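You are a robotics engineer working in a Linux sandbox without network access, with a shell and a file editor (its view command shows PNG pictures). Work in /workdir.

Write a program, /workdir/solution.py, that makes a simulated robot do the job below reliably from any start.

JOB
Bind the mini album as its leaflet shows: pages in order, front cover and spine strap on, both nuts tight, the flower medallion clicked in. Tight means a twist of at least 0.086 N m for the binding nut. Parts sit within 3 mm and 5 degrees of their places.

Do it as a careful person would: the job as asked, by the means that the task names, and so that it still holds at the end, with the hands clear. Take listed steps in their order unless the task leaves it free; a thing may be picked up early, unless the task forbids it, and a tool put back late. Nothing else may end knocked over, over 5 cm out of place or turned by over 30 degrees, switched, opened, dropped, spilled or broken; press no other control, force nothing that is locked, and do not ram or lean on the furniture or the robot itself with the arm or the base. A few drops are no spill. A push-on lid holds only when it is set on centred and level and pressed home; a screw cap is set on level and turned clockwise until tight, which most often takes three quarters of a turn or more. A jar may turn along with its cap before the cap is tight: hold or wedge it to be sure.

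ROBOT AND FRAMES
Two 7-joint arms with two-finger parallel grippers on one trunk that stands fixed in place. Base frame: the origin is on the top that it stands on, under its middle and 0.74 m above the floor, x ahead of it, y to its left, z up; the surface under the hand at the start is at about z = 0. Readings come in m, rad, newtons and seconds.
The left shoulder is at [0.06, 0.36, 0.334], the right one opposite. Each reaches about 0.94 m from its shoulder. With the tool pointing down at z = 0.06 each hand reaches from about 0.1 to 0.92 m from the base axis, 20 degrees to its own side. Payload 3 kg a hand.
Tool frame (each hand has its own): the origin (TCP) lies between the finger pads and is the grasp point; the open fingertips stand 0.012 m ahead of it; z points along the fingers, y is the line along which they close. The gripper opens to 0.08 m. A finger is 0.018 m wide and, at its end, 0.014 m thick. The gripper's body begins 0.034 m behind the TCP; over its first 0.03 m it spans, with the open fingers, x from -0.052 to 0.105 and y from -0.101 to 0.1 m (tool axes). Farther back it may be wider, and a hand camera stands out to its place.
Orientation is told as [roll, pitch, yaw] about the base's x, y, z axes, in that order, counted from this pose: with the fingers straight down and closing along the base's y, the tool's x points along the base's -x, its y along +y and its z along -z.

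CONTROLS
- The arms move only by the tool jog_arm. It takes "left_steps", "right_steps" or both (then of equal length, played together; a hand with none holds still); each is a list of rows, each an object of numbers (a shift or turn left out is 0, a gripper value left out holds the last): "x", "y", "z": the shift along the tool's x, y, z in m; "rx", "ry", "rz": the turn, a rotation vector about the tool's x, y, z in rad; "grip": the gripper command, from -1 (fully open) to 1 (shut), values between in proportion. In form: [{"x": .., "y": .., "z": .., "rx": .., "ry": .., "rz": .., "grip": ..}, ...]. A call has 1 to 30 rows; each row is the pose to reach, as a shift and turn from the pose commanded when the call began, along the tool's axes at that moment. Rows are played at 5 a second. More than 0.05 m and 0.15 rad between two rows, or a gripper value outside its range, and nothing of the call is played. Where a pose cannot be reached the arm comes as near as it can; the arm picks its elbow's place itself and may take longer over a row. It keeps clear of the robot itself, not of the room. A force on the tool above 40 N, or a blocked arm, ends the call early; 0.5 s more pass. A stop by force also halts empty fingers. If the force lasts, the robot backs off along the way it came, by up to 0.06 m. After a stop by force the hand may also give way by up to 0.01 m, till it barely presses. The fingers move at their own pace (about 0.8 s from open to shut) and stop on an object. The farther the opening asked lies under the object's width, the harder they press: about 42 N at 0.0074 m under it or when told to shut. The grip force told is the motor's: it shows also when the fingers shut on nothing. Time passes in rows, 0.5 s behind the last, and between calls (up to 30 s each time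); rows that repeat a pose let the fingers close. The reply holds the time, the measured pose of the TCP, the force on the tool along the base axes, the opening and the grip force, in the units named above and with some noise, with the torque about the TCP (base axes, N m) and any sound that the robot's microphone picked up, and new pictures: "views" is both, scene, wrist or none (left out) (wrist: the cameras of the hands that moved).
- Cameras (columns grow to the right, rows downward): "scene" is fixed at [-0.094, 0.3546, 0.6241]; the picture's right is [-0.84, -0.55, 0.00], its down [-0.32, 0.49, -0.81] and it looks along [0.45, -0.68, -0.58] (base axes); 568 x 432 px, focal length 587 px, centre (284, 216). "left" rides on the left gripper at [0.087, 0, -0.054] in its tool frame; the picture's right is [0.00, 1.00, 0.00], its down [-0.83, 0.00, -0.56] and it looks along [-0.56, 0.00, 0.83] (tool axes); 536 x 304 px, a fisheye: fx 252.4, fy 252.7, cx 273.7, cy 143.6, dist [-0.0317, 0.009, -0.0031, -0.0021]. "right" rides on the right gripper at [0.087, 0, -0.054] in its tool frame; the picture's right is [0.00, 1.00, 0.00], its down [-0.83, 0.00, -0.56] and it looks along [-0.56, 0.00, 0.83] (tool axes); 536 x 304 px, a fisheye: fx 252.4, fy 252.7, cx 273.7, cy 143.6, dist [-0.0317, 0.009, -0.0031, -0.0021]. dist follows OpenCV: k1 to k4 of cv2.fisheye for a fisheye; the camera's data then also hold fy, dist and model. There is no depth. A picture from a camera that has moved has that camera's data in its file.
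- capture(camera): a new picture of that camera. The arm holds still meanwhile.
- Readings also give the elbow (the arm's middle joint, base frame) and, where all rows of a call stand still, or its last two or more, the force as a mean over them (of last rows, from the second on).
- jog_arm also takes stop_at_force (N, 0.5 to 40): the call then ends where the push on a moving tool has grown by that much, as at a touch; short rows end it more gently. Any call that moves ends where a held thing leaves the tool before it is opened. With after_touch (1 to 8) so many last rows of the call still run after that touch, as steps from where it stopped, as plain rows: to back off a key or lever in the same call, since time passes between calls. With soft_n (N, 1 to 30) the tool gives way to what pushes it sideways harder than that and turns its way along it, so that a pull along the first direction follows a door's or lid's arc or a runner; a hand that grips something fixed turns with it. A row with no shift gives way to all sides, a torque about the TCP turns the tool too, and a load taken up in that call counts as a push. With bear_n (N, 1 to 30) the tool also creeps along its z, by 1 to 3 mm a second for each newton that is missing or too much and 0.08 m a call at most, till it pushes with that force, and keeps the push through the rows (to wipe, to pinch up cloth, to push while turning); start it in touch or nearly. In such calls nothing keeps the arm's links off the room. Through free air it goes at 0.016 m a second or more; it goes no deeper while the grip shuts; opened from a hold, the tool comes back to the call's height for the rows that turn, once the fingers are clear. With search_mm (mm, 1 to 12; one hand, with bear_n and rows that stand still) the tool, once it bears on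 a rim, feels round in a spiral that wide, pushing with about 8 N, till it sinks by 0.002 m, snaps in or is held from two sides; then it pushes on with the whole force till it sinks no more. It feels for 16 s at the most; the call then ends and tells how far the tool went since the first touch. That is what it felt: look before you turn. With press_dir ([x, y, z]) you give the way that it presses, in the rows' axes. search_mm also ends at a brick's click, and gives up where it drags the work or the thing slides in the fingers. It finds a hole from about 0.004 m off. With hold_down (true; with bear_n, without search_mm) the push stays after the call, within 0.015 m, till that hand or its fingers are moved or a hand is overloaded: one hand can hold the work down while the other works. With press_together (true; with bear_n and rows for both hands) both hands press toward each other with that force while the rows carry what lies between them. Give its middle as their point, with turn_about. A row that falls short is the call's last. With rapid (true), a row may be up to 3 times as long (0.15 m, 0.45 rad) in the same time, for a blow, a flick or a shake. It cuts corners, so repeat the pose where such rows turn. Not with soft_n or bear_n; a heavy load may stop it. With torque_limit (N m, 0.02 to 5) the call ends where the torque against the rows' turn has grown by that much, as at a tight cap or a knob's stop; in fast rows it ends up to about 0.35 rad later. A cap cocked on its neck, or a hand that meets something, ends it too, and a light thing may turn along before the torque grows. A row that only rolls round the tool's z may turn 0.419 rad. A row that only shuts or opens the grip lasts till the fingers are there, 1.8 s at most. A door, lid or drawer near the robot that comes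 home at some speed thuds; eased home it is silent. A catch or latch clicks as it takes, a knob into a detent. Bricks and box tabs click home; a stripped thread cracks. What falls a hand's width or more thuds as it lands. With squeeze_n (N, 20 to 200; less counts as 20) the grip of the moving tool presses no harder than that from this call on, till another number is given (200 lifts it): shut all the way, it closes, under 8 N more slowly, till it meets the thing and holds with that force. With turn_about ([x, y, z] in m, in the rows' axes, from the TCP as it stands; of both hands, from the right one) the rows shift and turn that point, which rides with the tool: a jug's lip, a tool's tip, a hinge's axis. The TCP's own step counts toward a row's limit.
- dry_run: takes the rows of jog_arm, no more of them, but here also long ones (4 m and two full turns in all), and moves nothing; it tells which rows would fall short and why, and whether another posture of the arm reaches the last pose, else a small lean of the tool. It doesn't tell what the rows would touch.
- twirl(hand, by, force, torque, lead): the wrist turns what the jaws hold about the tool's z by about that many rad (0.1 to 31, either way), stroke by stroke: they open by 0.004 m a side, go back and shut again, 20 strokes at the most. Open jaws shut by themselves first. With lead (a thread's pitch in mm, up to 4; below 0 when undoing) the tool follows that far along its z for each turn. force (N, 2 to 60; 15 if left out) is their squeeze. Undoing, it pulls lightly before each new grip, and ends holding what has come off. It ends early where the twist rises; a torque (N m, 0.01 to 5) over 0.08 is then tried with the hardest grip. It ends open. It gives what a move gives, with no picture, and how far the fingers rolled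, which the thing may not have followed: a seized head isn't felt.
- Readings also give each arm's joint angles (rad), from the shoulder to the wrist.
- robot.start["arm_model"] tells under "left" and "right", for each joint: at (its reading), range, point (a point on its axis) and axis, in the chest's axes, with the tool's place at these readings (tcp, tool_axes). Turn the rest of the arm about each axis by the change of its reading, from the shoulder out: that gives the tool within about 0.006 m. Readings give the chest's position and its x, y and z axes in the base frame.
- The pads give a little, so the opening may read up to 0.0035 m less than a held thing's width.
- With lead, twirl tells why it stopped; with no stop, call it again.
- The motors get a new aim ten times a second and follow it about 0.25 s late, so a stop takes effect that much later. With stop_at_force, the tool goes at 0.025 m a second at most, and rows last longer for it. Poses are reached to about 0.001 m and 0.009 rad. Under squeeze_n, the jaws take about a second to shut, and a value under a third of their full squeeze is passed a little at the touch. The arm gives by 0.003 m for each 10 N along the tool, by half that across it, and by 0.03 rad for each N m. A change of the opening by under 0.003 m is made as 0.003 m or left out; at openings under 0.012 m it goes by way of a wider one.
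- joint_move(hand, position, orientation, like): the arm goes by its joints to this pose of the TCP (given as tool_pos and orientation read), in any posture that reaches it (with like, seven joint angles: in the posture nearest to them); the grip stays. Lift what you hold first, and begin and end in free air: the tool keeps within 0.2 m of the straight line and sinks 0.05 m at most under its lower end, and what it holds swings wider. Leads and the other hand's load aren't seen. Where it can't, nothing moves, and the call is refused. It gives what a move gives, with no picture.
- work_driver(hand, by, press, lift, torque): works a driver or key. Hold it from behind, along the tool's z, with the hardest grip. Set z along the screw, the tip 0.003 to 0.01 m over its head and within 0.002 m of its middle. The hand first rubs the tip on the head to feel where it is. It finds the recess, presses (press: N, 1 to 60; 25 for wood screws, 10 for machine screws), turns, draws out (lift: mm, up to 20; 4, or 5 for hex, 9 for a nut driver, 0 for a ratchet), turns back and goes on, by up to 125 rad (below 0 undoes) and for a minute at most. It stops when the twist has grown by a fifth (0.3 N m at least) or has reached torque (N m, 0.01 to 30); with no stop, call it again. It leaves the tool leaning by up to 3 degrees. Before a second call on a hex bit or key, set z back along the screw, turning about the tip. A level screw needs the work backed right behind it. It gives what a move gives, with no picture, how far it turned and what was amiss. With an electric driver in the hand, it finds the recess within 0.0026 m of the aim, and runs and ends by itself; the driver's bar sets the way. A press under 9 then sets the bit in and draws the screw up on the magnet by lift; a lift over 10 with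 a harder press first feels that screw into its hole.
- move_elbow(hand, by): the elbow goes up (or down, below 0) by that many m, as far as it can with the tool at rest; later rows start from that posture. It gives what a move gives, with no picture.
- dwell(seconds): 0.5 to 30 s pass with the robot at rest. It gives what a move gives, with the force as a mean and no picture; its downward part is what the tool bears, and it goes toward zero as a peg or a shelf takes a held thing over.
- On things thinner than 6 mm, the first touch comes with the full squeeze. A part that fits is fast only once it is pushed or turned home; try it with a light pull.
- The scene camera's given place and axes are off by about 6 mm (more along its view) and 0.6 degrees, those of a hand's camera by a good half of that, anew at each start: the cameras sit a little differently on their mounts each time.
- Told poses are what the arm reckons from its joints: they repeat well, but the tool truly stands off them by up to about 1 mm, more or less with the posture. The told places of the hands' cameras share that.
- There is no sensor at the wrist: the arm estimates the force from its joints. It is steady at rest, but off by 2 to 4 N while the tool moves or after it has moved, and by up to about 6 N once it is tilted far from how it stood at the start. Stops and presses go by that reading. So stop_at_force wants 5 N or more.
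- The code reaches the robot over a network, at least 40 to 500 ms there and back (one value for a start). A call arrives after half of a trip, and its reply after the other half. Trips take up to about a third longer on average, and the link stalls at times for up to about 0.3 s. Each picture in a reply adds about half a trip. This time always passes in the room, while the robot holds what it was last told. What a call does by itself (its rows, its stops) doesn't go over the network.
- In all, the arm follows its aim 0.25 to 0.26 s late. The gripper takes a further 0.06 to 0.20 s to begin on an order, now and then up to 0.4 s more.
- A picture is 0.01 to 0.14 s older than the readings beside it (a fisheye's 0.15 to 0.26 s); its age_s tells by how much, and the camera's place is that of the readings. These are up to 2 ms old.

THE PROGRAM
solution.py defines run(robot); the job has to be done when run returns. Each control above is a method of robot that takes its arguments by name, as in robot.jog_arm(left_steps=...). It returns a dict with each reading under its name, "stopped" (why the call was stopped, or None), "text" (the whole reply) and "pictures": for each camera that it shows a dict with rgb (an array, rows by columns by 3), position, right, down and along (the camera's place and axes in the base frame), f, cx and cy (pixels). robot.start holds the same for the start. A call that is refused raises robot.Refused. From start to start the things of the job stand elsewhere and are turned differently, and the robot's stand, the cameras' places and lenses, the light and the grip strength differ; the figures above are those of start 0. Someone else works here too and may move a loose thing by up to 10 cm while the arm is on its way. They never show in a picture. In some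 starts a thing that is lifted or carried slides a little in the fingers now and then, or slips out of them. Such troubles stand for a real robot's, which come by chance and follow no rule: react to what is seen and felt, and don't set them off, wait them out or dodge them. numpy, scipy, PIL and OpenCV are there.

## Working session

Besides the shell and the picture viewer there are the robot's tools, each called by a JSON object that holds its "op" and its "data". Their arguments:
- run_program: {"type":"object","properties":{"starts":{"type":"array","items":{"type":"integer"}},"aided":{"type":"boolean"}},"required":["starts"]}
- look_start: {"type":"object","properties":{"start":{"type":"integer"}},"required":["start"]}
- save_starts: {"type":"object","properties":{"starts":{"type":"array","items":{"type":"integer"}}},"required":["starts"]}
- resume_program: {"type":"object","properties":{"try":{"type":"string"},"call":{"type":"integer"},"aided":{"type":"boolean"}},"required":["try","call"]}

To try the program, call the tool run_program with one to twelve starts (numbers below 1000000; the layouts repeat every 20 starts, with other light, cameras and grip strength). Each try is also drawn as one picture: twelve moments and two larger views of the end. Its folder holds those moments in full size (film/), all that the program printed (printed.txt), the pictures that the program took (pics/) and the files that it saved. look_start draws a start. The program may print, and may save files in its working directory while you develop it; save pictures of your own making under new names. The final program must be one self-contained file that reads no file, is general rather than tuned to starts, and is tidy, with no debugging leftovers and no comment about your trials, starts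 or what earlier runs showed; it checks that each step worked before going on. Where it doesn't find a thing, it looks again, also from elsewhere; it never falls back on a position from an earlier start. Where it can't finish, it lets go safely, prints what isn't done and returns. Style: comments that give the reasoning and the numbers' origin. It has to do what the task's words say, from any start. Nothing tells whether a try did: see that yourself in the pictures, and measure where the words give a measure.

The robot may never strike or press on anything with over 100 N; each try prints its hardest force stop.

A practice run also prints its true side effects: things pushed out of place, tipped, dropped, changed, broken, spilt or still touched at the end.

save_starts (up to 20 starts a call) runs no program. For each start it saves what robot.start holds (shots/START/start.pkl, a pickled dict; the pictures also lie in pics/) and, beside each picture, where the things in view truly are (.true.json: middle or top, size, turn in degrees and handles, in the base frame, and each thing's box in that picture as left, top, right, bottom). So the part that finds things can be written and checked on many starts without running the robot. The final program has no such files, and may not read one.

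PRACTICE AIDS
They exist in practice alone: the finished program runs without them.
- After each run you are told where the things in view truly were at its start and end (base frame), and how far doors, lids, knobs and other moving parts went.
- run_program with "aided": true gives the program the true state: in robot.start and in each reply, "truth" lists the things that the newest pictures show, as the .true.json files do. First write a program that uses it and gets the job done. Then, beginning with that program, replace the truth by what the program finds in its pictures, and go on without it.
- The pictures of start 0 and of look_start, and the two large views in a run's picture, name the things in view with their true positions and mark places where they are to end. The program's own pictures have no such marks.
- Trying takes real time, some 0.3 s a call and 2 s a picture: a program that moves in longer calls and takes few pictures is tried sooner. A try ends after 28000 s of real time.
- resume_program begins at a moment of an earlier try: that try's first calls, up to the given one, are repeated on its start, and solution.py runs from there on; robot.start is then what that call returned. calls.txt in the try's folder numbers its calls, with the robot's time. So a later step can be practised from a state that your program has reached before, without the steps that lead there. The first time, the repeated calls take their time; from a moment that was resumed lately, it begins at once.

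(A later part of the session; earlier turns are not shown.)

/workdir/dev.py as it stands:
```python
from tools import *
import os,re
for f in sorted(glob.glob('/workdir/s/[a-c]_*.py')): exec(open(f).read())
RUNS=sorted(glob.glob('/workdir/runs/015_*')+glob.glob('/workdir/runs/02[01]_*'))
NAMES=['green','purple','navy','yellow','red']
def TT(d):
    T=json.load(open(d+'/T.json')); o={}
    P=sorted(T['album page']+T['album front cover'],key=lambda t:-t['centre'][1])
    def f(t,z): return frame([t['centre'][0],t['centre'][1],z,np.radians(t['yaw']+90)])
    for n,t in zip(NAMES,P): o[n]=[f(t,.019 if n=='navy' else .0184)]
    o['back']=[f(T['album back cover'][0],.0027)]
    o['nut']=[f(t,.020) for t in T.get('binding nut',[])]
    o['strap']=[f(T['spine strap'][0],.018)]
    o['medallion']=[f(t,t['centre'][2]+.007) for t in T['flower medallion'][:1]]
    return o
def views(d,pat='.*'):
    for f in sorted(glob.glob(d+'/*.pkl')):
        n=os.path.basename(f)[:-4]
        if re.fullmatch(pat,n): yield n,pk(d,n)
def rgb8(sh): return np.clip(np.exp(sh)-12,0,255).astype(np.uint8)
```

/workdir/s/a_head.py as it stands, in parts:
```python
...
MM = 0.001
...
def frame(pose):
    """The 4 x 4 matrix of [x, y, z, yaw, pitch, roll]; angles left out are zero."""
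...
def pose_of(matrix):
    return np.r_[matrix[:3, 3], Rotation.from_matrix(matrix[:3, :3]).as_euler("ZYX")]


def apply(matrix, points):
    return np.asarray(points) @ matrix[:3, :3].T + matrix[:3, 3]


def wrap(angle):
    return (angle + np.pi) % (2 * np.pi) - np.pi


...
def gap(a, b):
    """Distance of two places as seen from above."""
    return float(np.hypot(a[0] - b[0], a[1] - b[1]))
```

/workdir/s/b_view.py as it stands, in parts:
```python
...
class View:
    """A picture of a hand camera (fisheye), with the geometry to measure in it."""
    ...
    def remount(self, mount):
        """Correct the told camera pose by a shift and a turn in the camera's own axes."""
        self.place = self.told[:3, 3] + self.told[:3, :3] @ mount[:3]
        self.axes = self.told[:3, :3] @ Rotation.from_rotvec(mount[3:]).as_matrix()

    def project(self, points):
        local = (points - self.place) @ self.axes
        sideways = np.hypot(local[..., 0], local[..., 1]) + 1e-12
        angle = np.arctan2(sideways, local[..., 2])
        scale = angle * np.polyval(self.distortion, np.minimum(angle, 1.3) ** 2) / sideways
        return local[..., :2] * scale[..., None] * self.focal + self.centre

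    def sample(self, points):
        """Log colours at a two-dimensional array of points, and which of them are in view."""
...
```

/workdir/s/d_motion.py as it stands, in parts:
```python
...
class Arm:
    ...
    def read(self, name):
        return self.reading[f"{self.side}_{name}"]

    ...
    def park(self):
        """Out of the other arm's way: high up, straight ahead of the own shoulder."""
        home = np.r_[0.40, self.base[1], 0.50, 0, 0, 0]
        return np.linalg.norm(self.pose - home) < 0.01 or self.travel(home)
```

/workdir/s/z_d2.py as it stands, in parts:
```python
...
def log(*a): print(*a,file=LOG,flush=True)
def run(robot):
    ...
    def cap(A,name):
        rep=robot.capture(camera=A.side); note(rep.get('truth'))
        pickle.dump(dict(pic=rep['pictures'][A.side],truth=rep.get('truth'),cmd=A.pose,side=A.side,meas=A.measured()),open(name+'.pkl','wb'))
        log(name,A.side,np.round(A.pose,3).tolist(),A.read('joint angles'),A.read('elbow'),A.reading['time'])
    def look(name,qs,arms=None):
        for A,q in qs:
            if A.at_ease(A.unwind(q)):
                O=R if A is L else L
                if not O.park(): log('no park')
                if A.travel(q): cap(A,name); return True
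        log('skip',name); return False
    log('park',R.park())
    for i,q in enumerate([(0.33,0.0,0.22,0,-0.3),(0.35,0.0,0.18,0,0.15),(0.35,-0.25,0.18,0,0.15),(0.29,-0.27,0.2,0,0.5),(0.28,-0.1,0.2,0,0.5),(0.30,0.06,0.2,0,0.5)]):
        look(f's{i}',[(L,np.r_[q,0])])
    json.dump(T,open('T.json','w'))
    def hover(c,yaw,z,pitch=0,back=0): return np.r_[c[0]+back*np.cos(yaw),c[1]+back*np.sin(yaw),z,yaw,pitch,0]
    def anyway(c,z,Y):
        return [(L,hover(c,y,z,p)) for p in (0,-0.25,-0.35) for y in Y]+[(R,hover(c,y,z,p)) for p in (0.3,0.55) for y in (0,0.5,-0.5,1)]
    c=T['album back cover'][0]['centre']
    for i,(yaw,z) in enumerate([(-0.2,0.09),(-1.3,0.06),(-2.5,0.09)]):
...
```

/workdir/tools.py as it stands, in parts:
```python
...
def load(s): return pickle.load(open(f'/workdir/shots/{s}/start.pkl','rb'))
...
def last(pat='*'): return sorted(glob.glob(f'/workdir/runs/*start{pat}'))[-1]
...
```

View /workdir/v/a.png

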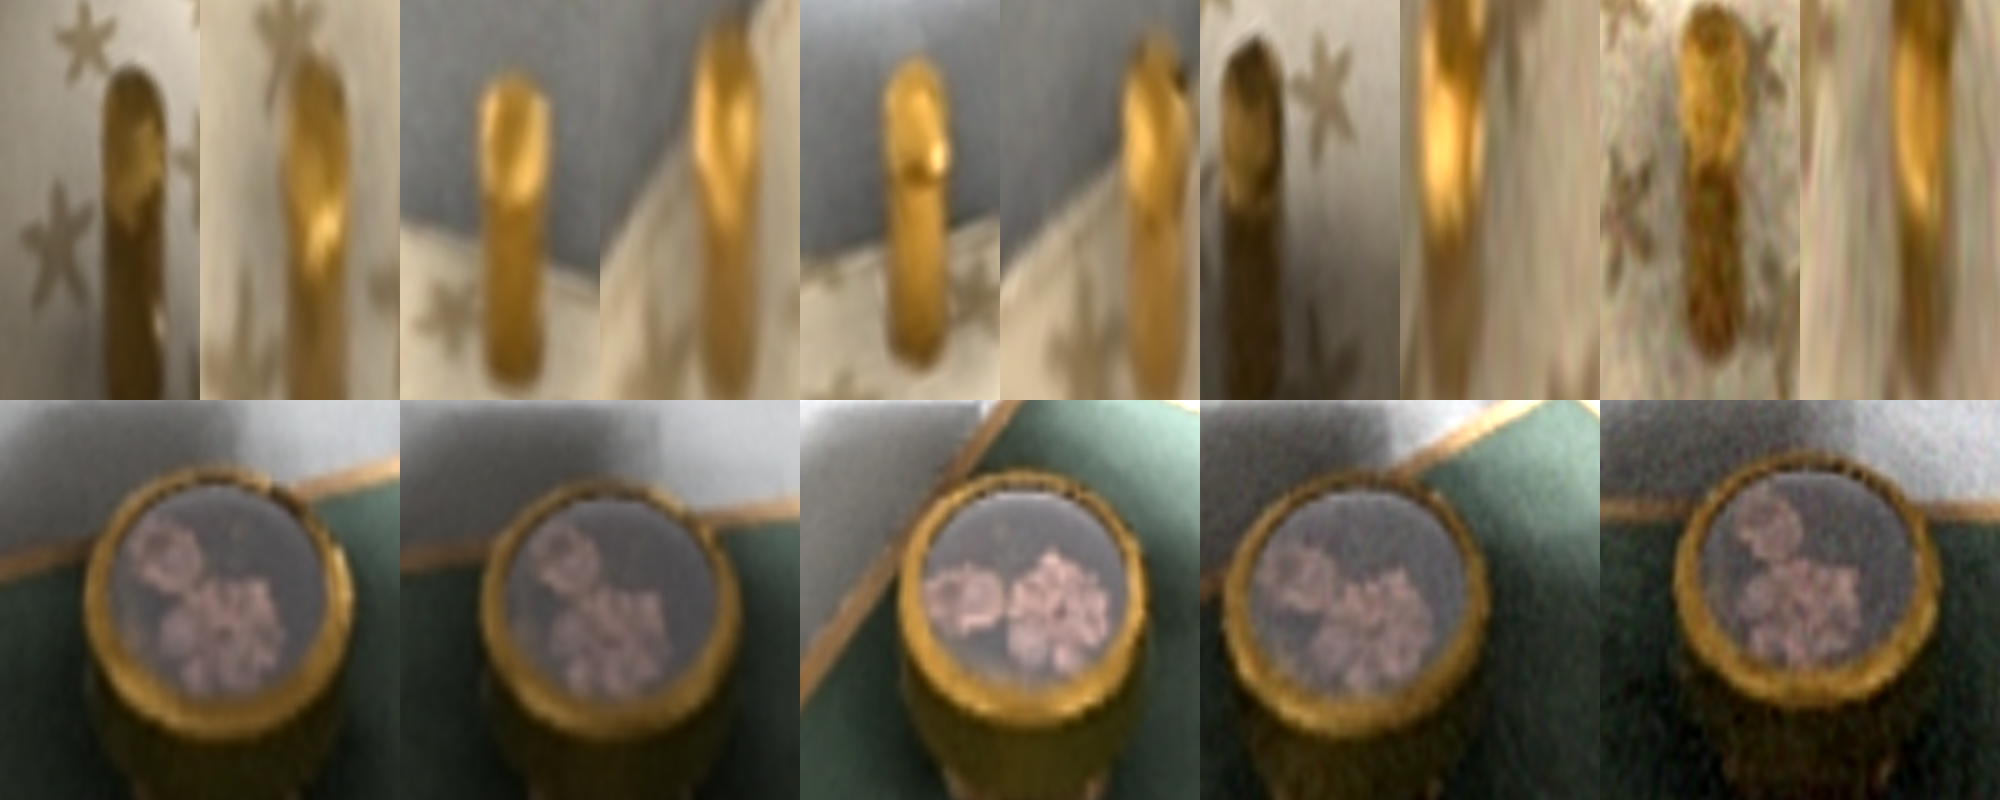

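```bash
cd /workdir && cat > s/c_shapes.py <<'E'

def solve(residuals, spread):
    """Robust least squares. Residuals come in standard deviations; `spread` is how far each
    unknown is expected to be from zero."""
    spread = np.asarray(spread, float)
    x = np.zeros(len(spread))
    for turn in range(8):
        miss = residuals(x)
        slopes = np.array([residuals(x + d) - miss for d in np.eye(len(x)) * 1e-6]).T / 1e-6
        tolerance = max(2.0, np.median(np.abs(miss)) * 0.7 ** turn * 3)
        weights = 1 / (1 + (miss / tolerance) ** 2)
        normal = slopes.T @ (weights[:, None] * slopes) + np.diag(spread ** -2)
        x -= np.linalg.solve(normal, slopes.T @ (weights * miss) + x / spread ** 2)
    return x


def line(start, end, count, normal, weight=1.0):
    """Edge features (x, y, z, normal x, normal y, weight) along a straight edge, in mm."""
    return [(*(np.add(start, np.subtract(end, start) * t)), 0, *normal, weight)
            for t in (np.arange(count) + 0.5) / count]


def circle(x, y, radius, count, weight=1.0, z=0):
    angles = np.arange(count) * 2 * np.pi / count
    return [(x + radius * c, y + radius * s, z, c, s, weight) for c, s in zip(np.cos(angles), np.sin(angles))]


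def outline(x, y, along, across, weight):
    return (line((-x, y), (x, y), along, (0, 1), weight) + line((-x, -y), (x, -y), along, (0, -1), weight)
            + line((x, -y), (x, y), across, (1, 0), weight) + line((-x, -y), (-x, y), across, (-1, 0), weight))


class Shape:
    """What a part shows on its top face: spots (motifs, holes) and edges, in mm from its middle.

    A spot is (x, y, radius, +1 if lighter than its ground or -1 if darker, weight).
    """

    def __init__(self, spots, edges):
        self.spots = np.array(spots, float).reshape(-1, 5) * [MM, MM, MM, 1, 1]
        self.edges = np.array(edges, float).reshape(-1, 6) * [MM, MM, MM, 1, 1, 1]

    def find_spots(self, view, pose):
        """Where the spots' centres appear, in the part's frame, and which were found."""
        steps = np.linspace(-1.8, 1.8, 25)
        patch = np.dstack([*np.meshgrid(steps, steps), np.zeros((25, 25))]).reshape(-1, 3)
        reach = np.linalg.norm(patch, axis=1)
        centres = np.c_[self.spots[:, :2], np.zeros(len(self.spots))]
        for _ in range(2):
            points = centres[:, None] + patch * self.spots[:, 2, None, None]
            shades, seen = view.sample(apply(pose, points))
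            grey = np.exp(shades).mean(2)
            ring = (reach > 1.35) & (reach < 1.8)
            # The ground is a slope, as the hand's own soft shadow often crosses the part.
            terms = np.c_[patch[:, :2], np.ones(len(patch))]
            ground = np.linalg.lstsq(terms[ring], np.log(grey[:, ring]).T, rcond=None)[0].T @ terms.T
            signal = (grey / np.exp(ground) - 1) * self.spots[:, 3, None]
            peak = np.percentile(signal[:, reach < 1.2], 92, axis=1)
            mass = np.clip(signal - 0.3 * peak[:, None], 0, None) * (reach < 1.4)
            centres = (mass[..., None] * points).sum(1) / (mass.sum(1)[:, None] + 1e-12)
        found = seen.all(1) & (peak > 0.02) & (peak > 1.5 * np.median(np.abs(signal[:, ring]), axis=1))
        return centres, found

    def find_edges(self, view, pose, reach):
        """Where the edges appear, within `reach` along their normals, and which were found."""
        normals = np.c_[self.edges[:, 3:5], np.zeros(len(self.edges))]
        tangents = np.cross([0, 0, 1], normals)
        steps = np.linspace(-1, 1, 41) * (reach + MM)
        points = self.edges[:, None, :3] + normals[:, None] * steps[:, None]
        strips = [view.sample(apply(pose, points + tangents[:, None] * t * MM)) for t in (-0.7, 0, 0.7)]
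        colours = np.mean([np.exp(shades) for shades, _ in strips], axis=0)
        slope = np.linalg.norm(np.gradient(colours, axis=1), axis=2) / colours.mean((1, 2))[:, None]
        slope = cv2.GaussianBlur(slope, (0, 1), 0.25 * MM / (steps[1] - steps[0]))
        crest = (slope > np.roll(slope, 1, 1)) & (slope >= np.roll(slope, -1, 1))
        crest[:, [0, -1]] = False
        merit = slope * crest * np.exp(-(steps / reach) ** 2)
        rows, best = np.arange(len(slope)), merit.argmax(1).clip(1, 39)
        before, top, after = (slope[rows, best + k] for k in (-1, 0, 1))
        shift = steps[best] + (steps[1] - steps[0]) * (after - before) / (4 * top - 2 * before - 2 * after + 1e-12)
        found = strips[1][1].all(1) & crest[rows, best] & (top / (steps[1] - steps[0]) * MM > 0.06)
        return self.edges[:, :3] + normals * shift[:, None], found

    def matches(self, view, pose, reach=1.5 * MM):
        """Each feature found as: model point, its pixel, and the weighted pixel direction in
        which it counts. Also the share of all features that lie where the pose puts them."""
        points, pixels, ways, good = [], [], [], []
        if len(self.spots):
            seen_at, found = self.find_spots(view, pose)
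            model = np.c_[self.spots[:, :2], np.zeros(len(found))]
            for way in np.eye(2):
                points.append(model[found])
                pixels.append(view.project(apply(pose, seen_at[found])))
                ways.append(way * self.spots[found, 4:])
            good.append(found & (self.slack(view, pose, model, seen_at) < 1))
        seen_at, found = self.find_edges(view, pose, reach)
        model, along = self.edges[:, :3], np.c_[-self.edges[:, 4], self.edges[:, 3], 0 * found] * MM
        tangent = view.project(apply(pose, model + along)) - view.project(apply(pose, model))
        across = tangent[:, ::-1] * [1, -1] / np.linalg.norm(tangent, axis=1)[:, None]
        points.append(model[found])
        pixels.append(view.project(apply(pose, seen_at[found])))
        ways.append((across * self.edges[:, 5:])[found])
        good.append(found & (self.slack(view, pose, model, seen_at) < 1))
        return np.vstack(points), np.vstack(pixels), np.vstack(ways), np.concatenate(good).mean()

    @staticmethod
    def slack(view, pose, model, seen_at):
        """Misfit in units of what counts as a match: 0.6 mm or 0.8 pixels, whichever is more."""
        pixels = np.linalg.norm(view.project(apply(pose, model)) - view.project(apply(pose, seen_at)), axis=1)
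        return np.minimum(pixels / 0.8, np.linalg.norm(model - seen_at, axis=1) / (0.6 * MM))

    def fit(self, views, pose, spread):
        """The pose that fits the views best, near the given one, and the share that matches.

        `spread` tells how far off the given pose may be: in the part's x, y, z, yaw, pitch, roll.
        """
        change = np.zeros(6)
        for reach in (3 * MM, 1.5 * MM, MM):
            found = [self.matches(view, pose @ frame(change), reach) for view in views]
            if sum(len(f[0]) for f in found) < 6:
                return pose, 0.0
            change = solve(lambda x: misfit(views, found, pose @ frame(x)), spread)
        pose = pose @ frame(change)
        return pose, min(self.matches(view, pose, MM)[3] for view in views)


def misfit(views, found, pose):
    """Residuals of matched features; a good one is placed to about 0.25 pixels."""
    return np.concatenate([((view.project(apply(pose, points)) - pixels) * ways).sum(1) / 0.25
                           for view, (points, pixels, ways, _) in zip(views, found)])

E
cat > s/c_z.py <<'E'
POSTS = np.array([[32, 21, 0], [-32, 21, 0]]) * MM
def lattice(y_max, ring=False):
    points = [(-1.6 + 12.5 * row, 6.25 * (row % 2) + 12.5 * column) for row in range(-3, 4) for column in range(-2, 3)]
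    return [(x, y) for x, y in points if -22 < y < y_max and not (ring and np.hypot(x, y + 8) < 21)]
def card(light, back=False, ring=False):
    spots = [(x, y, 3.2, light, 1) for x, y in lattice(20 if back else 8, ring)]
    edges = outline(50, 29, 5, 3, 0.1)
    if not back:
        spots += [(x, 21, 2.8, -1, 0.1) for x in (-32, 32)]
        edges += line((-50, 12.5), (50, 12.5), 4, (0, 1), 0.1)
    if ring: spots += [(0,-8,3,-1,0.1)]
    return Shape(spots, edges)
SH=dict(back=card(-1,True),navy=card(1,ring=True),yellow=card(-1),red=card(1),green=card(1),purple=card(1))
E
cat > t5.py <<'E'
from dev import *
import collections,time
def calib(vs,shape,pose):
    mount=np.zeros(6)
    poses=[shape.fit([v],pose,[.01,.01,.004,.1,.02,.02]) for v in vs]
    found=[shape.matches(v,p[0]) for v,p in zip(vs,poses)]
    def res(x):
        for v in vs: v.remount(x[:6])
        return misfit(vs,found,pose@frame(x[6:]))
    x=solve(res,[.003]*3+[.006]*3+[.02,.02,1e-5,.2,1e-5,1e-5]); r=res(x)
    return x[:6],pose@frame(x[6:]),np.median(np.abs(r))*.25,[round(p[1],2) for p in poses]
MOUNT={}
for d in RUNS:
    T=TT(d); vs=[View(p['pic'],np.zeros(6)) for n,p in views(d,'b.')]
    if len(vs)<2: continue
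    m,P,r,q=calib(vs,SH['back'],T['back'][0]); MOUNT[d]=m
    o=''
    for v in vs:
        p,qq=SH['back'].fit([v],P,[.01,.01,.004,.1,.02,.02]); o+=str(np.round(pose_of(np.linalg.inv(P)@p)*1000,1).tolist())
    print(d[-7:],np.round(m*1000,1),'err',np.round((pose_of(np.linalg.inv(T['back'][0])@P)*1000)[[0,1,3]],1),'%.2f'%r,q,o)
pickle.dump(MOUNT,open('mount.pkl','wb'))
E
python t5.py
```

```text
start12 [ 2.6  2.3 -1.6 -1.9 -0.6 -1.4] err [ 3.2  4.9 -8.6] 0.16 [np.float64(0.61), np.float64(0.8), np.float64(0.83), np.float64(0.71)] [-0.1, -0.0, -0.0, -0.7, -2.6, 1.6][0.1, 0.1, -0.0, 0.9, -1.8, 0.8][0.2, -0.1, -0.4, -1.0, -6.1, -4.4][0.0, 0.0, -0.1, -0.3, -2.5, 2.9]
start15 [-4.6  4.5  2.7 31.3  9.7 53.1] err [ -2.2  -0.4 -38.2] 0.67 [np.float64(0.73), np.float64(0.83), np.float64(0.73), np.float64(0.76)] [3.6, -0.5, 0.3, 2.8, 13.7, 31.0][-0.4, 0.5, 0.4, 2.2, -8.2, 36.5][-0.1, -5.6, 0.4, 2.4, -35.6, 5.4][1.6, -1.3, 0.7, 4.3, -42.2, -15.0]
start19 [ 0.7  1.8  1.1  8.9  2.9 -2.7] err [ 0.1  4.2 -5.8] 0.19 [np.float64(0.63), np.float64(0.76), np.float64(0.68), np.float64(0.66)] [-0.2, -0.1, 0.4, 1.5, 6.4, 9.5][0.1, -0.1, -0.4, 2.3, -1.5, 14.8][0.4, 0.4, 1.0, 0.4, -2.2, 10.5][0.4, 0.3, 0.9, 0.0, -8.7, 4.2]
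start33 [ 0.6 -1.2 -1.9 -8.4 -6.2 11.7] err [  3.    2.9 -14.6] 0.12 [np.float64(0.66), np.float64(0.68), np.float64(0.66)] [0.0, 0.0, -0.0, 1.9, 4.8, -6.2][-0.0, 0.0, -0.0, -1.2, 1.6, 0.8][0.3, 0.1, -0.6, 0.9, -5.2, 4.4]
start20 [  0.2  -3.2  -4.2 -15.    5.    2. ] err [3.3 2.6 6. ] 0.10 [np.float64(0.68), np.float64(0.66), np.float64(0.78)] [-0.0, 0.0, -0.2, -0.6, 4.3, 0.2][-0.0, 0.3, -0.4, -0.0, 0.5, 6.5][0.2, 0.1, -0.5, -0.5, -11.4, -0.8]
start25 [-4.1 16.7 -1.9 85.1 34.2 40. ] err [  5.3  -2.7 -26.3] 0.61 [np.float64(0.71), np.float64(0.76), np.float64(0.66)] [-1.7, -1.0, 5.4, 20.0, 78.4, 41.9][2.2, 5.1, 5.8, 19.1, -7.1, 93.2][0.7, 1.9, 6.6, 16.2, -75.8, 28.0]
start27 [-0.4 -2.4  2.5 -0.9  2.9 10. ] err [ 0.5  4.8 -5.6] 0.11 [np.float64(0.83), np.float64(0.76), np.float64(0.78)] [0.0, -0.0, -0.1, -0.9, -4.5, 3.5][0.0, -0.0, -0.0, 3.6, -4.9, 0.3][-0.1, -0.1, -0.3, 0.2, -0.8, 1.2]
start28 [ 1.2  0.2 -2.1  5.6  4.5 12.9] err [  2.3   3.  -15.5] 0.11 [np.float64(0.73), np.float64(0.78), np.float64(0.76)] [-0.0, -0.0, -0.0, 1.4, -0.0, 2.5][-0.0, 0.2, 0.3, 2.0, -5.9, 8.9][-0.0, -0.0, 0.0, -0.9, -0.5, 2.4]
start29 [  2.4  -0.6   2.7  -6.5   2.  -14.1] err [ 1.9  3.5 21. ] 0.12 [np.float64(0.68), np.float64(0.71), np.float64(0.8)] [0.1, 0.0, 0.1, -0.5, 3.6, 1.0][-0.1, -0.0, -0.1, -1.3, 7.6, 4.8][-0.2, 0.2, -0.7, -0.9, 3.6, 7.5]
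start30 [ -7.  -11.6  -0.5 -74.   26.7  30.9] err [ -4.    3.3 -17.3] 0.51 [np.float64(0.78), np.float64(0.56), np.float64(0.73)] [0.3, 0.1, -3.0, -3.3, -78.6, 18.5][1.3, -3.3, -2.2, -8.0, -42.4, -58.6][-1.2, -0.7, -2.6, -2.8, 34.8, -66.1]
start31 [ 2.5 -0.6 -5.7 -1.2 -3.4  2.9] err [ 0.3  3.8 -9.6] 0.10 [np.float64(0.73), np.float64(0.73), np.float64(0.71)] [-0.0, -0.0, 0.0, 1.3, 1.1, 1.1][0.0, -0.0, -0.0, 1.2, -5.0, 3.4][-0.0, -0.1, -0.1, -1.1, 0.2, 10.1]
start36 [  6.5  15.2  -0.6  75.6 -14.9 -22.8] err [ 5.2 -2.2 29.1] 0.50 [np.float64(0.61), np.float64(0.76), np.float64(0.71)] [-1.4, 0.6, 5.5, -12.5, 76.6, -20.7][-6.8, 0.6, 5.6, -9.5, 59.2, 58.5][2.1, 0.4, 5.4, -14.5, -26.4, 68.9]
```

```bash
cd /workdir && cat > s/c_z.py <<'E'

def cues(view, middle, half, z, cell):
    """Maps of what tells parts apart, seen from above on the plane at height z."""
    xs, ys = (np.arange(m - h, m + h, cell) for m, h in zip(middle, half))
    points = np.dstack([*np.meshgrid(xs, ys, indexing="ij"), np.full((len(xs), len(ys)), z)])
    shades, seen = view.sample(points)

    def blur(image, size):
        return cv2.GaussianBlur(image, (0, 0), size * MM / cell)

    light = shades.mean(2)
    tint = -np.diff(shades, axis=2)  # red over green, green over blue
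    dots = blur(light, 1.5) - blur(light, 4.5)
    maps = {name: np.exp(-((blur(tint, 2) - colour) ** 2).sum(2) / (0.45 * np.hypot(*colour)) ** 2)
            for name, colour in TINTS.items()}
    maps["dots"] = np.clip(dots / (2.5 * blur(np.abs(dots), 10) + 0.01), -1, 1)
    maps["pale"] = np.clip((light - blur(light, 25) + tint[..., 1]) / 0.25, 0, 1)
    glare = np.clip((shades[..., 0] - 5.35) / 0.15, 0, 1)
    maps["brass"] = np.maximum(np.clip((tint[..., 1] - 0.22) / 0.25, 0, 1) * (tint[..., 0] > -0.05), glare)
    maps["dark"] = np.clip((blur(light, 3.5) - blur(light, 1)) / 0.2, -1, 1)
    maps["face"] = np.clip((tint[..., 0] - np.abs(tint[..., 1] - 0.05) + 0.1) / 0.15, 0, 1)
    return points, {name: image * seen for name, image in maps.items()}


def sweep(view, part, middle, half, z):
    """Poses at which the part's template suits the picture best: (score, pose), best first."""
    cell = part.cell * MM
    points, maps = cues(view, middle, half, z, cell)
    size = int(max(np.abs(spots).max() for _, _, spots in part.template) * 1.2 / part.cell) + 2
    peaks = []
    for yaw in part.yaws:
        score = 0
        for name in {name for name, _, _ in part.template}:
            kernel = np.zeros((2 * size + 1, 2 * size + 1), np.float32)
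            for _, weight, spots in (term for term in part.template if term[0] == name):
                cells = np.round(spots @ frame([0, 0, 0, yaw])[:2, :2].T / part.cell).astype(int) + size
                np.add.at(kernel, tuple(cells.T), weight / len(spots))
            score = score + cv2.filter2D(maps[name].astype(np.float32), -1, kernel, borderType=cv2.BORDER_CONSTANT)
        tops = np.argwhere((score == cv2.dilate(score, np.ones((5, 5)))) & (score > part.least))
        peaks += [(score[i, j], np.r_[points[i, j], yaw]) for i, j in tops]
    kept = []
    for score, pose in sorted(peaks, key=lambda peak: -peak[0])[:300]:
        if all(gap(pose, other) > 8 * MM or abs(wrap(pose[3] - other[3])) > 0.4 for _, other in kept):
            kept.append((score, pose))
    return [(score, frame(pose)) for score, pose in kept[:5]]


TINTS = {"red": (0.76, -0.06), "green": (-0.32, 0.28), "yellow": (0.24, 0.76), "purple": (0.32, -0.47), "navy": (-0.11, -0.22)}
POSTS = np.array([[32, 21, 0], [-32, 21, 0]]) * MM


def box(x, y0, y1, inner=None):
    """Points of a rectangle, in mm; with `inner`, only of a band of that width around it."""
    margin = inner or 0
    grid = np.mgrid[-x - margin:x + margin + 0.1, y0 - margin:y1 + margin + 0.1].reshape(2, -1).T
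    outside = np.maximum(np.abs(grid[:, 0]) - x, np.maximum(y0 - grid[:, 1], grid[:, 1] - y1))
    return grid[outside > 1.5] if inner else grid


def ring(inner, outer):
    grid = np.mgrid[-outer:outer + 0.1:0.5, -outer:outer + 0.1:0.5].reshape(2, -1).T
    return grid[(np.hypot(*grid.T) >= inner) & (np.hypot(*grid.T) <= outer)]


class Part:
    pass


def card(name, light, phase):
    back = name == "back"
    grid = np.array([(12.5 * row, 6.25 * (row % 2) + 12.5 * column) for row in range(-3, 4) for column in range(-3, 3)]) + phase
    grid = grid[(grid[:, 1] > -23) & (grid[:, 1] < (19 if back else 8))]
    if name == "navy":
        grid = grid[np.hypot(grid[:, 0], grid[:, 1] + 8) > 21]
    spots = [(x, y, 3.2, light, 1) for x, y in grid]
    edges = outline(50, 29, 5, 3, 0.03)
    template = [("dots", 0.5 * light, grid), ("dots", -0.5 * light, np.r_[grid + [6, 0], grid - [6, 0]])]
    if back:
        template += [("pale", 0.6, box(46, -25, 25, 3.5)), ("pale", -0.6, box(50, -29, 29, 6))]
    else:
        spots += [(x, 21, 2.8, -1, 0.03) for x in (-32, 32)]
        edges += line((-50, 12.5), (50, 12.5), 4, (0, 1), 0.03)
        template += [(name, 0.7, box(48, -27, 10)), (name, -0.7, box(50, -29, 12.5, 8))]
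    part = Part()
    part.shape, part.template, part.yaws, part.cell, part.least = Shape(spots, edges), template, np.radians(np.arange(-180, 180, 5)), 2, 0.35
    return part
PARTS = {n: card(n, l, p) for n, l, p in [("back", -1, (0, 4.2)), ("navy", 1, (-1.6, 0)), ("yellow", -1, (-1.6, 0)), ("red", 1, (-1.6, 0)), ("green", 1, (-1.6, 0)), ("purple", 1, (-1.6, 0))]}
E
cat > t5.py <<'E'
from dev import *
import collections,time
LOOSE=[.005,.005,.004,.1,.02,.02]
def locate(v,part,P):
    c=[(s,)+part.shape.fit([v],p,LOOSE) for s,p in sweep(v,part,P[:2,3],(.11,.11),P[2,3])]
    c=[x for x in c if abs(wrap(pose_of(x[1])[3]-pose_of(P)[3]))<1]
    return max(c,key=lambda x:x[2]) if c else None
def calib(vs,part,pose):
    shape=part.shape
    poses=[locate(v,part,pose)[1:] for v in vs]
    found=[shape.matches(v,p[0]) for v,p in zip(vs,poses)]
    def res(x):
        for v in vs: v.remount(x[:6])
        return misfit(vs,found,pose@frame(x[6:]))
    x=solve(res,[.003]*3+[.006]*3+[.02,.02,1e-5,.2,1e-5,1e-5]); r=res(x)
    return x[:6],pose@frame(x[6:]),np.median(np.abs(r))*.25,[round(float(p[1]),2) for p in poses]
if __name__=='__main__':
  MOUNT={}
  for d in RUNS:
    T=TT(d); vs=[View(p['pic'],np.zeros(6)) for n,p in views(d,'b.')]
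    if len(vs)<2: continue
    t=time.time(); m,P,r,q=calib(vs,PARTS['back'],T['back'][0]); MOUNT[d]=(m,P)
    o=''
    for v in vs:
        p,qq=PARTS['back'].shape.fit([v],P,LOOSE); o+=str(np.round(pose_of(np.linalg.inv(P)@p)*1000,1).tolist())
    print(d[-7:],np.round(m*1000,1),'err',np.round((pose_of(np.linalg.inv(T['back'][0])@P)*1000)[[0,1,3]],1),'%.2f'%r,q,o,'%.1f'%(time.time()-t))
  pickle.dump(MOUNT,open('mount.pkl','wb'))
E
python t5.py
```

```text
start12 [ 2.6  2.3 -1.5 -2.  -0.8 -1.7] err [ 1.5  0.7 -8. ] 0.10 [1.0, 0.95, 1.0, 0.97] [-0.1, -0.0, -0.0, -1.7, -4.6, 8.3][0.1, 0.1, -0.0, 0.3, -2.5, 3.4][0.1, -0.2, -0.1, -1.1, -3.1, 0.9][0.1, 0.0, -0.2, 0.5, -3.1, 0.9] 1.7
start15 [ 3.3  2.7  3.9 10.7  2.6  6.1] err [ 2.   0.2 -1.2] 0.08 [1.0, 0.97, 0.95, 0.93] [0.1, -0.0, -0.0, 1.5, 0.1, 3.3][-0.1, 0.1, 0.1, -0.2, 1.3, -1.9][-0.0, 0.1, -0.1, 1.4, -4.4, -3.7][0.0, -0.0, 0.1, 0.1, -2.9, 1.8] 1.7
start19 [ 0.9  2.   1.1 10.3  1.3 -0.4] err [-1.6  0.  -8.8] 0.12 [0.97, 0.95, 0.95, 0.95] [-0.3, -0.0, 0.8, 0.9, 12.7, 2.6][0.1, -0.1, -0.4, 2.6, -0.1, 10.9][0.5, 0.5, 1.1, 1.3, -4.7, 9.4][0.4, 0.3, 0.8, -0.9, -8.2, 4.3] 1.7
start33 [ 0.6 -1.1 -1.8 -7.9 -6.2 11.4] err [  1.3  -1.2 -14.2] 0.06 [0.95, 1.0, 0.97] [0.1, -0.0, 0.1, 1.1, 3.0, -2.5][-0.0, 0.0, -0.0, 0.8, 4.8, 4.8][0.2, 0.0, -0.4, 1.1, 1.2, 2.9] 1.2
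start20 [  0.1  -3.2  -4.1 -14.7   5.3   1.6] err [ 1.7 -1.6  6.7] 0.04 [0.97, 1.0, 1.0] [0.0, -0.0, -0.1, -0.6, 3.6, 1.8][-0.0, 0.3, -0.4, -0.4, -0.5, 8.8][0.1, 0.0, -0.2, -0.0, -6.9, -1.8] 1.2
start25 [-3.5  0.4  0.4  5.3  1.5  6.1] err [ 1.  -0.7  2.2] 0.06 [1.0, 0.95, 0.93] [0.1, -0.0, -0.2, -0.1, 3.2, 1.9][-0.0, 0.1, 0.1, 0.3, -1.6, 3.4][0.1, 0.2, 0.5, 1.0, -1.3, 2.5] 1.2
start27 [-0.5 -2.4  2.6 -0.5  3.5 10. ] err [-1.2  0.6 -5.6] 0.07 [1.0, 0.97, 0.93] [-0.1, -0.0, 0.1, -1.5, 0.9, 2.9][-0.0, 0.0, 0.0, 3.5, -4.2, -2.7][-0.1, -0.1, -0.3, 0.3, -1.8, -1.4] 1.2
start28 [ 1.5  0.2 -2.   5.8  2.4 14.2] err [  0.7  -1.1 -16.9] 0.07 [0.97, 0.88, 0.93] [-0.0, -0.0, 0.0, 1.3, 2.5, -0.1][-0.0, 0.2, 0.3, 3.7, -8.3, 7.5][0.1, 0.1, 0.3, 0.1, -6.6, -0.8] 1.2
start29 [  2.3  -0.6   2.8  -5.9   2.7 -14.2] err [ 0.4 -0.7 21.4] 0.07 [0.93, 0.95, 0.97] [0.0, 0.0, -0.0, 0.0, 2.5, -3.0][-0.1, -0.0, -0.1, -1.3, 6.6, 4.4][-0.2, 0.1, -0.5, -1.7, -0.6, 5.6] 1.2
start30 [ -0.8  11.4   1.5  25.3   3.9 -12.1] err [ 1.2 -0.6  4.8] 0.12 [1.0, 0.95, 0.93] [-0.2, 0.1, 1.0, -1.8, 23.5, -2.7][-0.2, 0.7, 1.0, -1.0, 13.3, 26.5][0.4, 0.2, 1.3, -1.2, -14.3, 19.7] 1.2
start31 [ 2.4 -0.6 -5.5 -1.1 -2.9  2.5] err [-1.4 -0.3 -9.3] 0.05 [0.97, 1.0, 0.97] [-0.1, -0.0, 0.2, 0.9, 2.4, 1.7][0.0, -0.0, -0.1, 1.7, -4.4, 1.4][-0.0, -0.0, 0.0, -0.2, -2.6, 8.7] 1.2
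start36 [-3.9 -0.1  1.5 -1.4  3.7 -9.1] err [ 1.1 -0.5 18.2] 0.05 [1.0, 0.97, 0.97] [0.1, 0.0, -0.1, -1.6, 0.2, -6.0][-0.1, 0.1, 0.1, 0.4, 4.6, -2.2][0.0, -0.1, -0.1, -3.4, 6.9, 5.4] 1.2
```

```bash
cd /workdir && cat > t6.py <<'E'
from t5 import *
MO=pickle.load(open('mount.pkl','rb'))
for d in RUNS:
    if d not in MO: continue
    m,P=MO[d]; T=TT(d); sh=PARTS['back'].shape; E=[]
    for n,p in views(d,'b.'):
        v=View(p['pic'],m); Q,q=sh.fit([v],P,LOOSE); s,f=sh.find_edges(v,Q,0.003)
        cam=apply(np.linalg.inv(Q),v.place); far=((cam-sh.edges[:,:3])[:,:2]*sh.edges[:,3:5]).sum(1)<0
        e=(s-sh.edges[:,:3]).sum(1)*1000; e[~(f&far)]=np.nan; E.append(e)
    E=np.array(E); o=' back y+ %.1f y- %.1f x+ %.1f x- %.1f'%tuple(np.nanmedian(E[:,a:b]) for a,b in [(0,5),(5,10),(10,13),(13,16)])
    for n,p in views(d,'p.'):
        if p.get('side','left')!='left': continue
        v=View(p['pic'],m); k=NAMES[int(n[1])]; r=locate(v,PARTS[k],T[k][0])
        if r is None: o+=' none'; continue
        sh=PARTS[k].shape; s,f=sh.find_spots(v,r[1]); e=(s[-2:,:2]-sh.spots[-2:,:2])*1000
        o+=f' | {k[0]} {r[0]:.2f} {r[2]:.2f} {np.round(e.ravel(),1).tolist()}'
    print(d[-7:],o)
E
python t6.py 2>/dev/null
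```

```text
start12  back y+ 0.0 y- 0.3 x+ -0.3 x- 0.1 | g 1.26 0.80 [-0.9, 0.4, -0.6, 0.2] | n 0.95 0.78 [-1.1, 0.2, -0.6, 0.3] | y 1.18 0.82 [-0.8, 0.3, -0.6, 0.2]
start15  back y+ 0.1 y- 0.4 x+ -0.2 x- 0.3 | g 1.24 0.82 [-1.0, 0.4, -0.5, 0.4] | n 0.92 0.81 [-0.7, 0.3, -0.3, 0.3] | y 1.21 0.80 [-0.8, 0.2, -0.6, 0.3]
start19  back y+ 0.2 y- 0.3 x+ -0.1 x- 0.5 | g 1.20 0.90 [-0.9, 0.4, -0.5, 0.3] | n 0.97 0.81 [-0.9, 0.4, -0.7, 0.3] | y 1.21 0.88 [-0.7, 0.3, -0.8, 0.3]
start33  back y+ 0.1 y- 0.3 x+ -0.3 x- 0.3 | g 1.25 0.85 [-0.9, 0.4, -0.2, 0.4] | p 1.22 0.75 [-2.3, 0.3, -1.9, 0.3] | n 0.93 0.81 [-0.7, 0.4, -0.6, 0.3] | r 1.24 0.78 [-2.2, 0.3, -2.1, 0.3]
start20  back y+ 0.1 y- 0.3 x+ -0.2 x- 0.3 | g 1.26 0.88 [-0.7, 0.5, 0.1, 0.3] | p 1.20 0.80 [-2.3, 0.3, -2.1, 0.3] | n 0.97 0.88 [-0.7, 0.3, -0.7, 0.3]
start25  back y+ 0.0 y- 0.3 x+ -0.2 x- 0.4 | g 1.22 0.82 [-0.7, 0.4, -0.6, 0.3] | p 1.14 0.88 [-2.3, 0.3, -2.0, 0.2] | n 0.81 0.84 [-0.7, 0.3, -0.6, 0.3] | r 1.17 0.80 [-2.3, 0.3, -1.9, 0.4]
start27  back y+ -0.0 y- 0.3 x+ -0.3 x- 0.3 | g 1.17 0.85 [-0.8, 0.5, -0.6, 0.4] | p 1.19 0.88 [-2.3, 0.4, -2.2, 0.4] | n 0.87 0.91 [-0.7, 0.4, -0.5, 0.3] | r 1.21 0.82 [-2.3, 0.0, -2.3, 0.4]
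start28  back y+ 0.2 y- 0.3 x+ -0.2 x- 0.2
start29  back y+ 0.1 y- 0.2 x+ -0.2 x- 0.5 | g 1.22 0.90 [-0.9, 0.6, -0.7, 0.3] | p 1.21 0.78 [-2.2, 0.4, -2.1, 0.1] | n 0.92 0.75 [-0.8, 0.3, -0.6, 0.3] | r 1.19 0.88 [-2.3, 0.4, -2.1, 0.4]
start30  back y+ -0.0 y- 0.3 x+ -0.1 x- 0.4 | g 1.19 0.78 [-0.9, 0.5, -0.7, 0.4] | p 1.18 0.78 [-2.2, 0.3, -2.2, 0.4] | n 0.84 0.78 [-0.8, 0.4, -0.8, 0.3] | r 1.20 0.82 [-2.4, 0.1, -2.2, 0.3]
start31  back y+ 0.1 y- 0.2 x+ -0.1 x- 0.5 | g 1.25 0.90 [-0.9, 0.5, -0.4, 0.4] | p 1.19 0.82 [-2.3, 0.3, -1.8, 0.3] | n 0.93 0.78 [-0.6, 0.5, -0.5, 0.3] | r 1.26 0.80 [-2.2, 0.4, -2.1, 0.3]
start36  back y+ 0.0 y- 0.4 x+ -0.1 x- 0.3 | g 1.28 0.82 [-0.9, 0.4, -0.6, 0.4] | p 1.27 0.80 [-2.3, 0.3, -1.9, 0.4] | n 0.99 0.78 [-1.0, 0.2, -0.7, 0.2] | r 1.25 0.82 [-2.3, -0.0, -2.1, 0.2]
```

```bash
cd /workdir && sed -i 's/("back", -1, (0, 4.2)), ("navy", 1, (-1.6, 0)), ("yellow", -1, (-1.6, 0)), ("red", 1, (-1.6, 0)), ("green", 1, (-1.6, 0)), ("purple", 1, (-1.6, 0))/("back", -1, (0.25, 4.3)), ("navy", 1, (-0.9, -0.3)), ("yellow", -1, (-0.9, -0.3)), ("red", 1, (0.55, -0.3)), ("green", 1, (-0.9, -0.3)), ("purple", 1, (0.55, -0.3))/' s/c_z.py && python - <<'E'
s=open('/workdir/s/z_d2.py').read()
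s=s[:s.index("    log('park',R.park())")]+'''    R.park(); look('s4',[(L,np.r_[0.28,-0.1,0.2,0,0.5,0])])
    c=T['album back cover'][0]['centre']; json.dump(T,open('T.json','w'))
    for i,(yaw,z,f,s) in enumerate([(0,.09,.02,0),(0,.06,.0,.05),(0,.06,.0,-.05),(-0.8,.06,.01,0),(-1.6,.06,0,.04),(-1.6,.09,.03,-.04),(-2.4,.06,.01,0),(-3,.06,0,.04),(-3,.09,.03,-.04),(0,.05,0,0)]):
        look(f'b{i}',[(L,np.r_[apply(frame([c[0],c[1],z,yaw]),[f,s,0]),yaw,0,0])])
        L.reading=robot.dwell(seconds=1.0); cap(L,f'c{i}')
'''
open('/workdir/s/z_d3.py','w').write(s)
E
cat s/a_head.py s/d_motion.py s/z_d3.py > solution.py
```

```text
(no output)
```

{"op": "run_program", "data": {"starts": [30], "aided": true}}

```text
start 30: the program ran to its end; ended at 52 s after 55 calls; force stops 0; side effects: none; picture: runs/022_start30/film.png
truly, at the start (base frame, m): album back cover middle [0.259, -0.169, 0.012], turned -88.0 degrees; album page middle [0.409, -0.333, 0.017], turned -90.0 degrees; album page middle [0.409, 0.019, 0.017], turned -90.0 degrees; album page middle [0.409, -0.245, 0.017], turned -90.0 degrees; album page middle [0.409, -0.069, 0.017], turned -90.0 degrees; album front cover middle [0.409, -0.157, 0.018], turned -90.0 degrees; spine strap middle [0.263, -0.023, 0.021], turned -69.0 degrees; binding nut middle [0.214, -0.291, 0.014], turned 121.0 degrees; binding nut middle [0.24, -0.334, 0.014], turned 121.0 degrees; flower medallion middle [0.281, -0.07, 0.02], turned -69.0 degrees; brush glue middle [0.445, 0.12, 0.068], turned -90.0 degrees; navy card back middle [0.452, 0.19, 0.019], turned -90.0 degrees; album leaflet middle [0.609, -0.24, 0.133], turned -87.0 degrees; charm leaflet middle [0.634, 0.36, 0.133], turned -90.0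 degrees; inked core middle [0.38, 0.12, 0.02], turned -90.0 degrees; nut board middle [0.227, -0.313, 0.004], turned -59.0 degrees
truly, at the end (base frame, m): album back cover middle [0.259, -0.169, 0.012], turned -88.0 degrees; album page middle [0.409, -0.333, 0.017], turned -90.0 degrees; album page middle [0.409, 0.019, 0.017], turned -90.0 degrees; album page middle [0.409, -0.245, 0.017], turned -90.0 degrees; album page middle [0.409, -0.069, 0.017], turned -90.0 degrees; album front cover middle [0.409, -0.157, 0.018], turned -90.0 degrees; spine strap middle [0.263, -0.023, 0.021], turned -69.0 degrees; binding nut middle [0.214, -0.291, 0.014], turned 121.0 degrees; binding nut middle [0.24, -0.334, 0.014], turned 121.0 degrees; flower medallion middle [0.281, -0.07, 0.02], turned -69.0 degrees; trim board middle [0.272, -0.048, 0.008], turned -69.0 degrees; nut board middle [0.227, -0.313, 0.004], turned -59.0 degrees; page board middle [0.409, -0.157, 0.008], turned -90.0 degrees; glass cabochon middle [0.3, 0.12, 0.018], turned -90.0 degrees; inked core middle [0.38, 0.12, 0.02], turned -90.0 degrees; brush glue middle [0.445, 0.12, 0.068], turned -90.0 degrees
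```

```bash
cd /workdir && cat > t7.py <<'E'
from t5 import *
d=last('30'); T=json.load(open(d+'/T.json')); t=T['album back cover'][0]; P0=frame([*t['centre'][:2],.0027,np.radians(t['yaw']+90)])
np.set_printoptions(suppress=True,linewidth=200)
for pat in('b.','c.'):
    ps=[p for n,p in views(d,pat)]; vs=[View(p['pic'],np.zeros(6)) for p in ps]
    m,P,r,q=calib(vs,PARTS['back'],P0); print(pat,np.round(m*1000,1),np.round(pose_of(np.linalg.inv(P0)@P)*1000,1),r)
    for v,p in zip(vs,ps):
        Q,qq=PARTS['back'].shape.fit([v],P,LOOSE); print('  ',np.round(pose_of(np.linalg.inv(P)@Q)*1000,1),round(qq,2),p['pic'].get('age_s'),np.round((p['meas']-p['cmd'])*1000,1),np.round(apply(np.linalg.inv(frame(p['meas'])),v.told[:3,3])*1000,2))
E
python t7.py
```

```text
b. [-1.1  6.4  2.  -5.1  2.8 -1.6] [ 0.9 -0.7 -0.  -6.8  0.  -0. ] 0.12542423679565218
   [ 0.3  0.1 -1.  -1.  -4.8 -2.3] 1.0 0.213 [ 0.4 -0.7 -0.4  2.   0.   0. ] [-88.3   -0.52  51.8 ]
   [ 0.5 -0.2 -0.8 -0.9 -3.7 -3.6] 0.95 0.21 [ 0.  -0.2  0.3  2.   0.   0. ] [-88.    -0.72  51.6 ]
   [ 0.4 -0.1  0.4  1.  -2.2 -2.3] 1.0 0.22 [ 0.3 -0.3 -0.2  2.   0.   0. ] [-88.    -0.52  52.2 ]
   [ 0.  -0.2 -0.1  2.  -5.  -3.5] 1.0 0.219 [ 0.5 -0.3 -0.4  4.   2.   4. ] [-88.07  -0.02  51.92]
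   [ 0.2  0.4  0.5  3.3 -3.5 -8.5] 0.95 0.211 [ 0.1 -0.2 -0.2 -2.   0.   0. ] [-88.58   1.14  52.2 ]
   [-0.1 -0.1 -0.2  0.6  1.1 -2.6] 0.98 0.207 [ 0.7 -0.4  0.  -2.   0.   0. ] [-88.37   0.94  52.  ]
   [ 0.3  0.1  0.2 -2.7  6.3 -1.5] 0.92 0.206 [ 0.7 -0.   0.1  0.   2.   0. ] [-89.69   1.24  52.02]
   [-0.2  0.1  0.1 -0.7  6.3  1.9] 0.98 0.204 [ 0.6 -0.6  0.3 -1.   4.  -2. ] [-89.94   0.27  51.74]
   [ 0.1 -0.1 -0.  -0.1  4.7  1.2] 0.98 0.224 [ 0.6 -0.4 -0.2 -1.   4.   0. ] [-90.27   0.93  51.94]
   [-0.2  0.  -0.1 -0.7 -2.8 -4.1] 0.95 0.208 [-0.1 -0.4  0.2  0.   2.  -5. ] [-88.2   -0.76  51.62]
c. [-1.   7.   2.1 -0.7  2.1 -0.5] [ 0.9 -0.7 -0.  -8.2  0.  -0. ] 0.08907120888287068
   [ 0.1  0.  -0.3 -0.7 -1.4 -2.4] 1.0 0.21 [ 0.4 -0.7 -0.2  2.   0.   0. ] [-88.3   -0.52  51.9 ]
   [ 0.4 -0.1 -0.1 -1.2 -0.7 -2.9] 0.92 0.206 [ 0.1 -0.4 -0.3  2.   0.   0. ] [-88.1   -0.52  52.  ]
   [ 0.1 -0.   0.1  0.3  1.1 -2.4] 1.0 0.216 [ 0.3 -0.2 -0.1  2.   0.   0. ] [-88.1   -0.52  52.2 ]
   [ 0.  -0.3 -0.3  3.5 -4.3  0. ] 1.0 0.228 [ 0.6 -0.4 -0.2  4.   2.   4. ] [-88.14  -0.09  51.82]
   [ 0.   0.3  0.1  3.1 -3.1 -6. ] 0.95 0.217 [ 0.1 -0.2 -0.1 -2.   0.   0. ] [-88.58   1.14  52.1 ]
   [-0.1  0.  -0.1  0.8 -1.5  1.1] 1.0 0.214 [ 0.8 -0.4  0.  -2.   0.   0. ] [-88.47   0.94  52.  ]
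   [ 0.3 -0.1  0.2 -2.9  3.9  0.8] 0.92 0.202 [ 0.6 -0.1  0.1  0.   2.   0. ] [-89.69   1.24  52.12]
   [-0.3  0.1 -0.2 -0.6  3.8  3. ] 0.95 0.224 [ 0.6 -0.5  0.4 -1.   4.   0. ] [-89.93   0.48  51.64]
   [ 0.  -0.1  0.1  0.1 -0.8 -1.7] 0.95 0.21 [ 0.7 -0.4 -0.3 -1.   4.   0. ] [-90.15   1.01  51.94]
   [-0.  -0.  -0.3 -0.2  0.4 -3.9] 0.98 0.204 [-0.2 -0.2  0.1  0.   2.  -3. ] [-88.2   -0.65  51.62]
```

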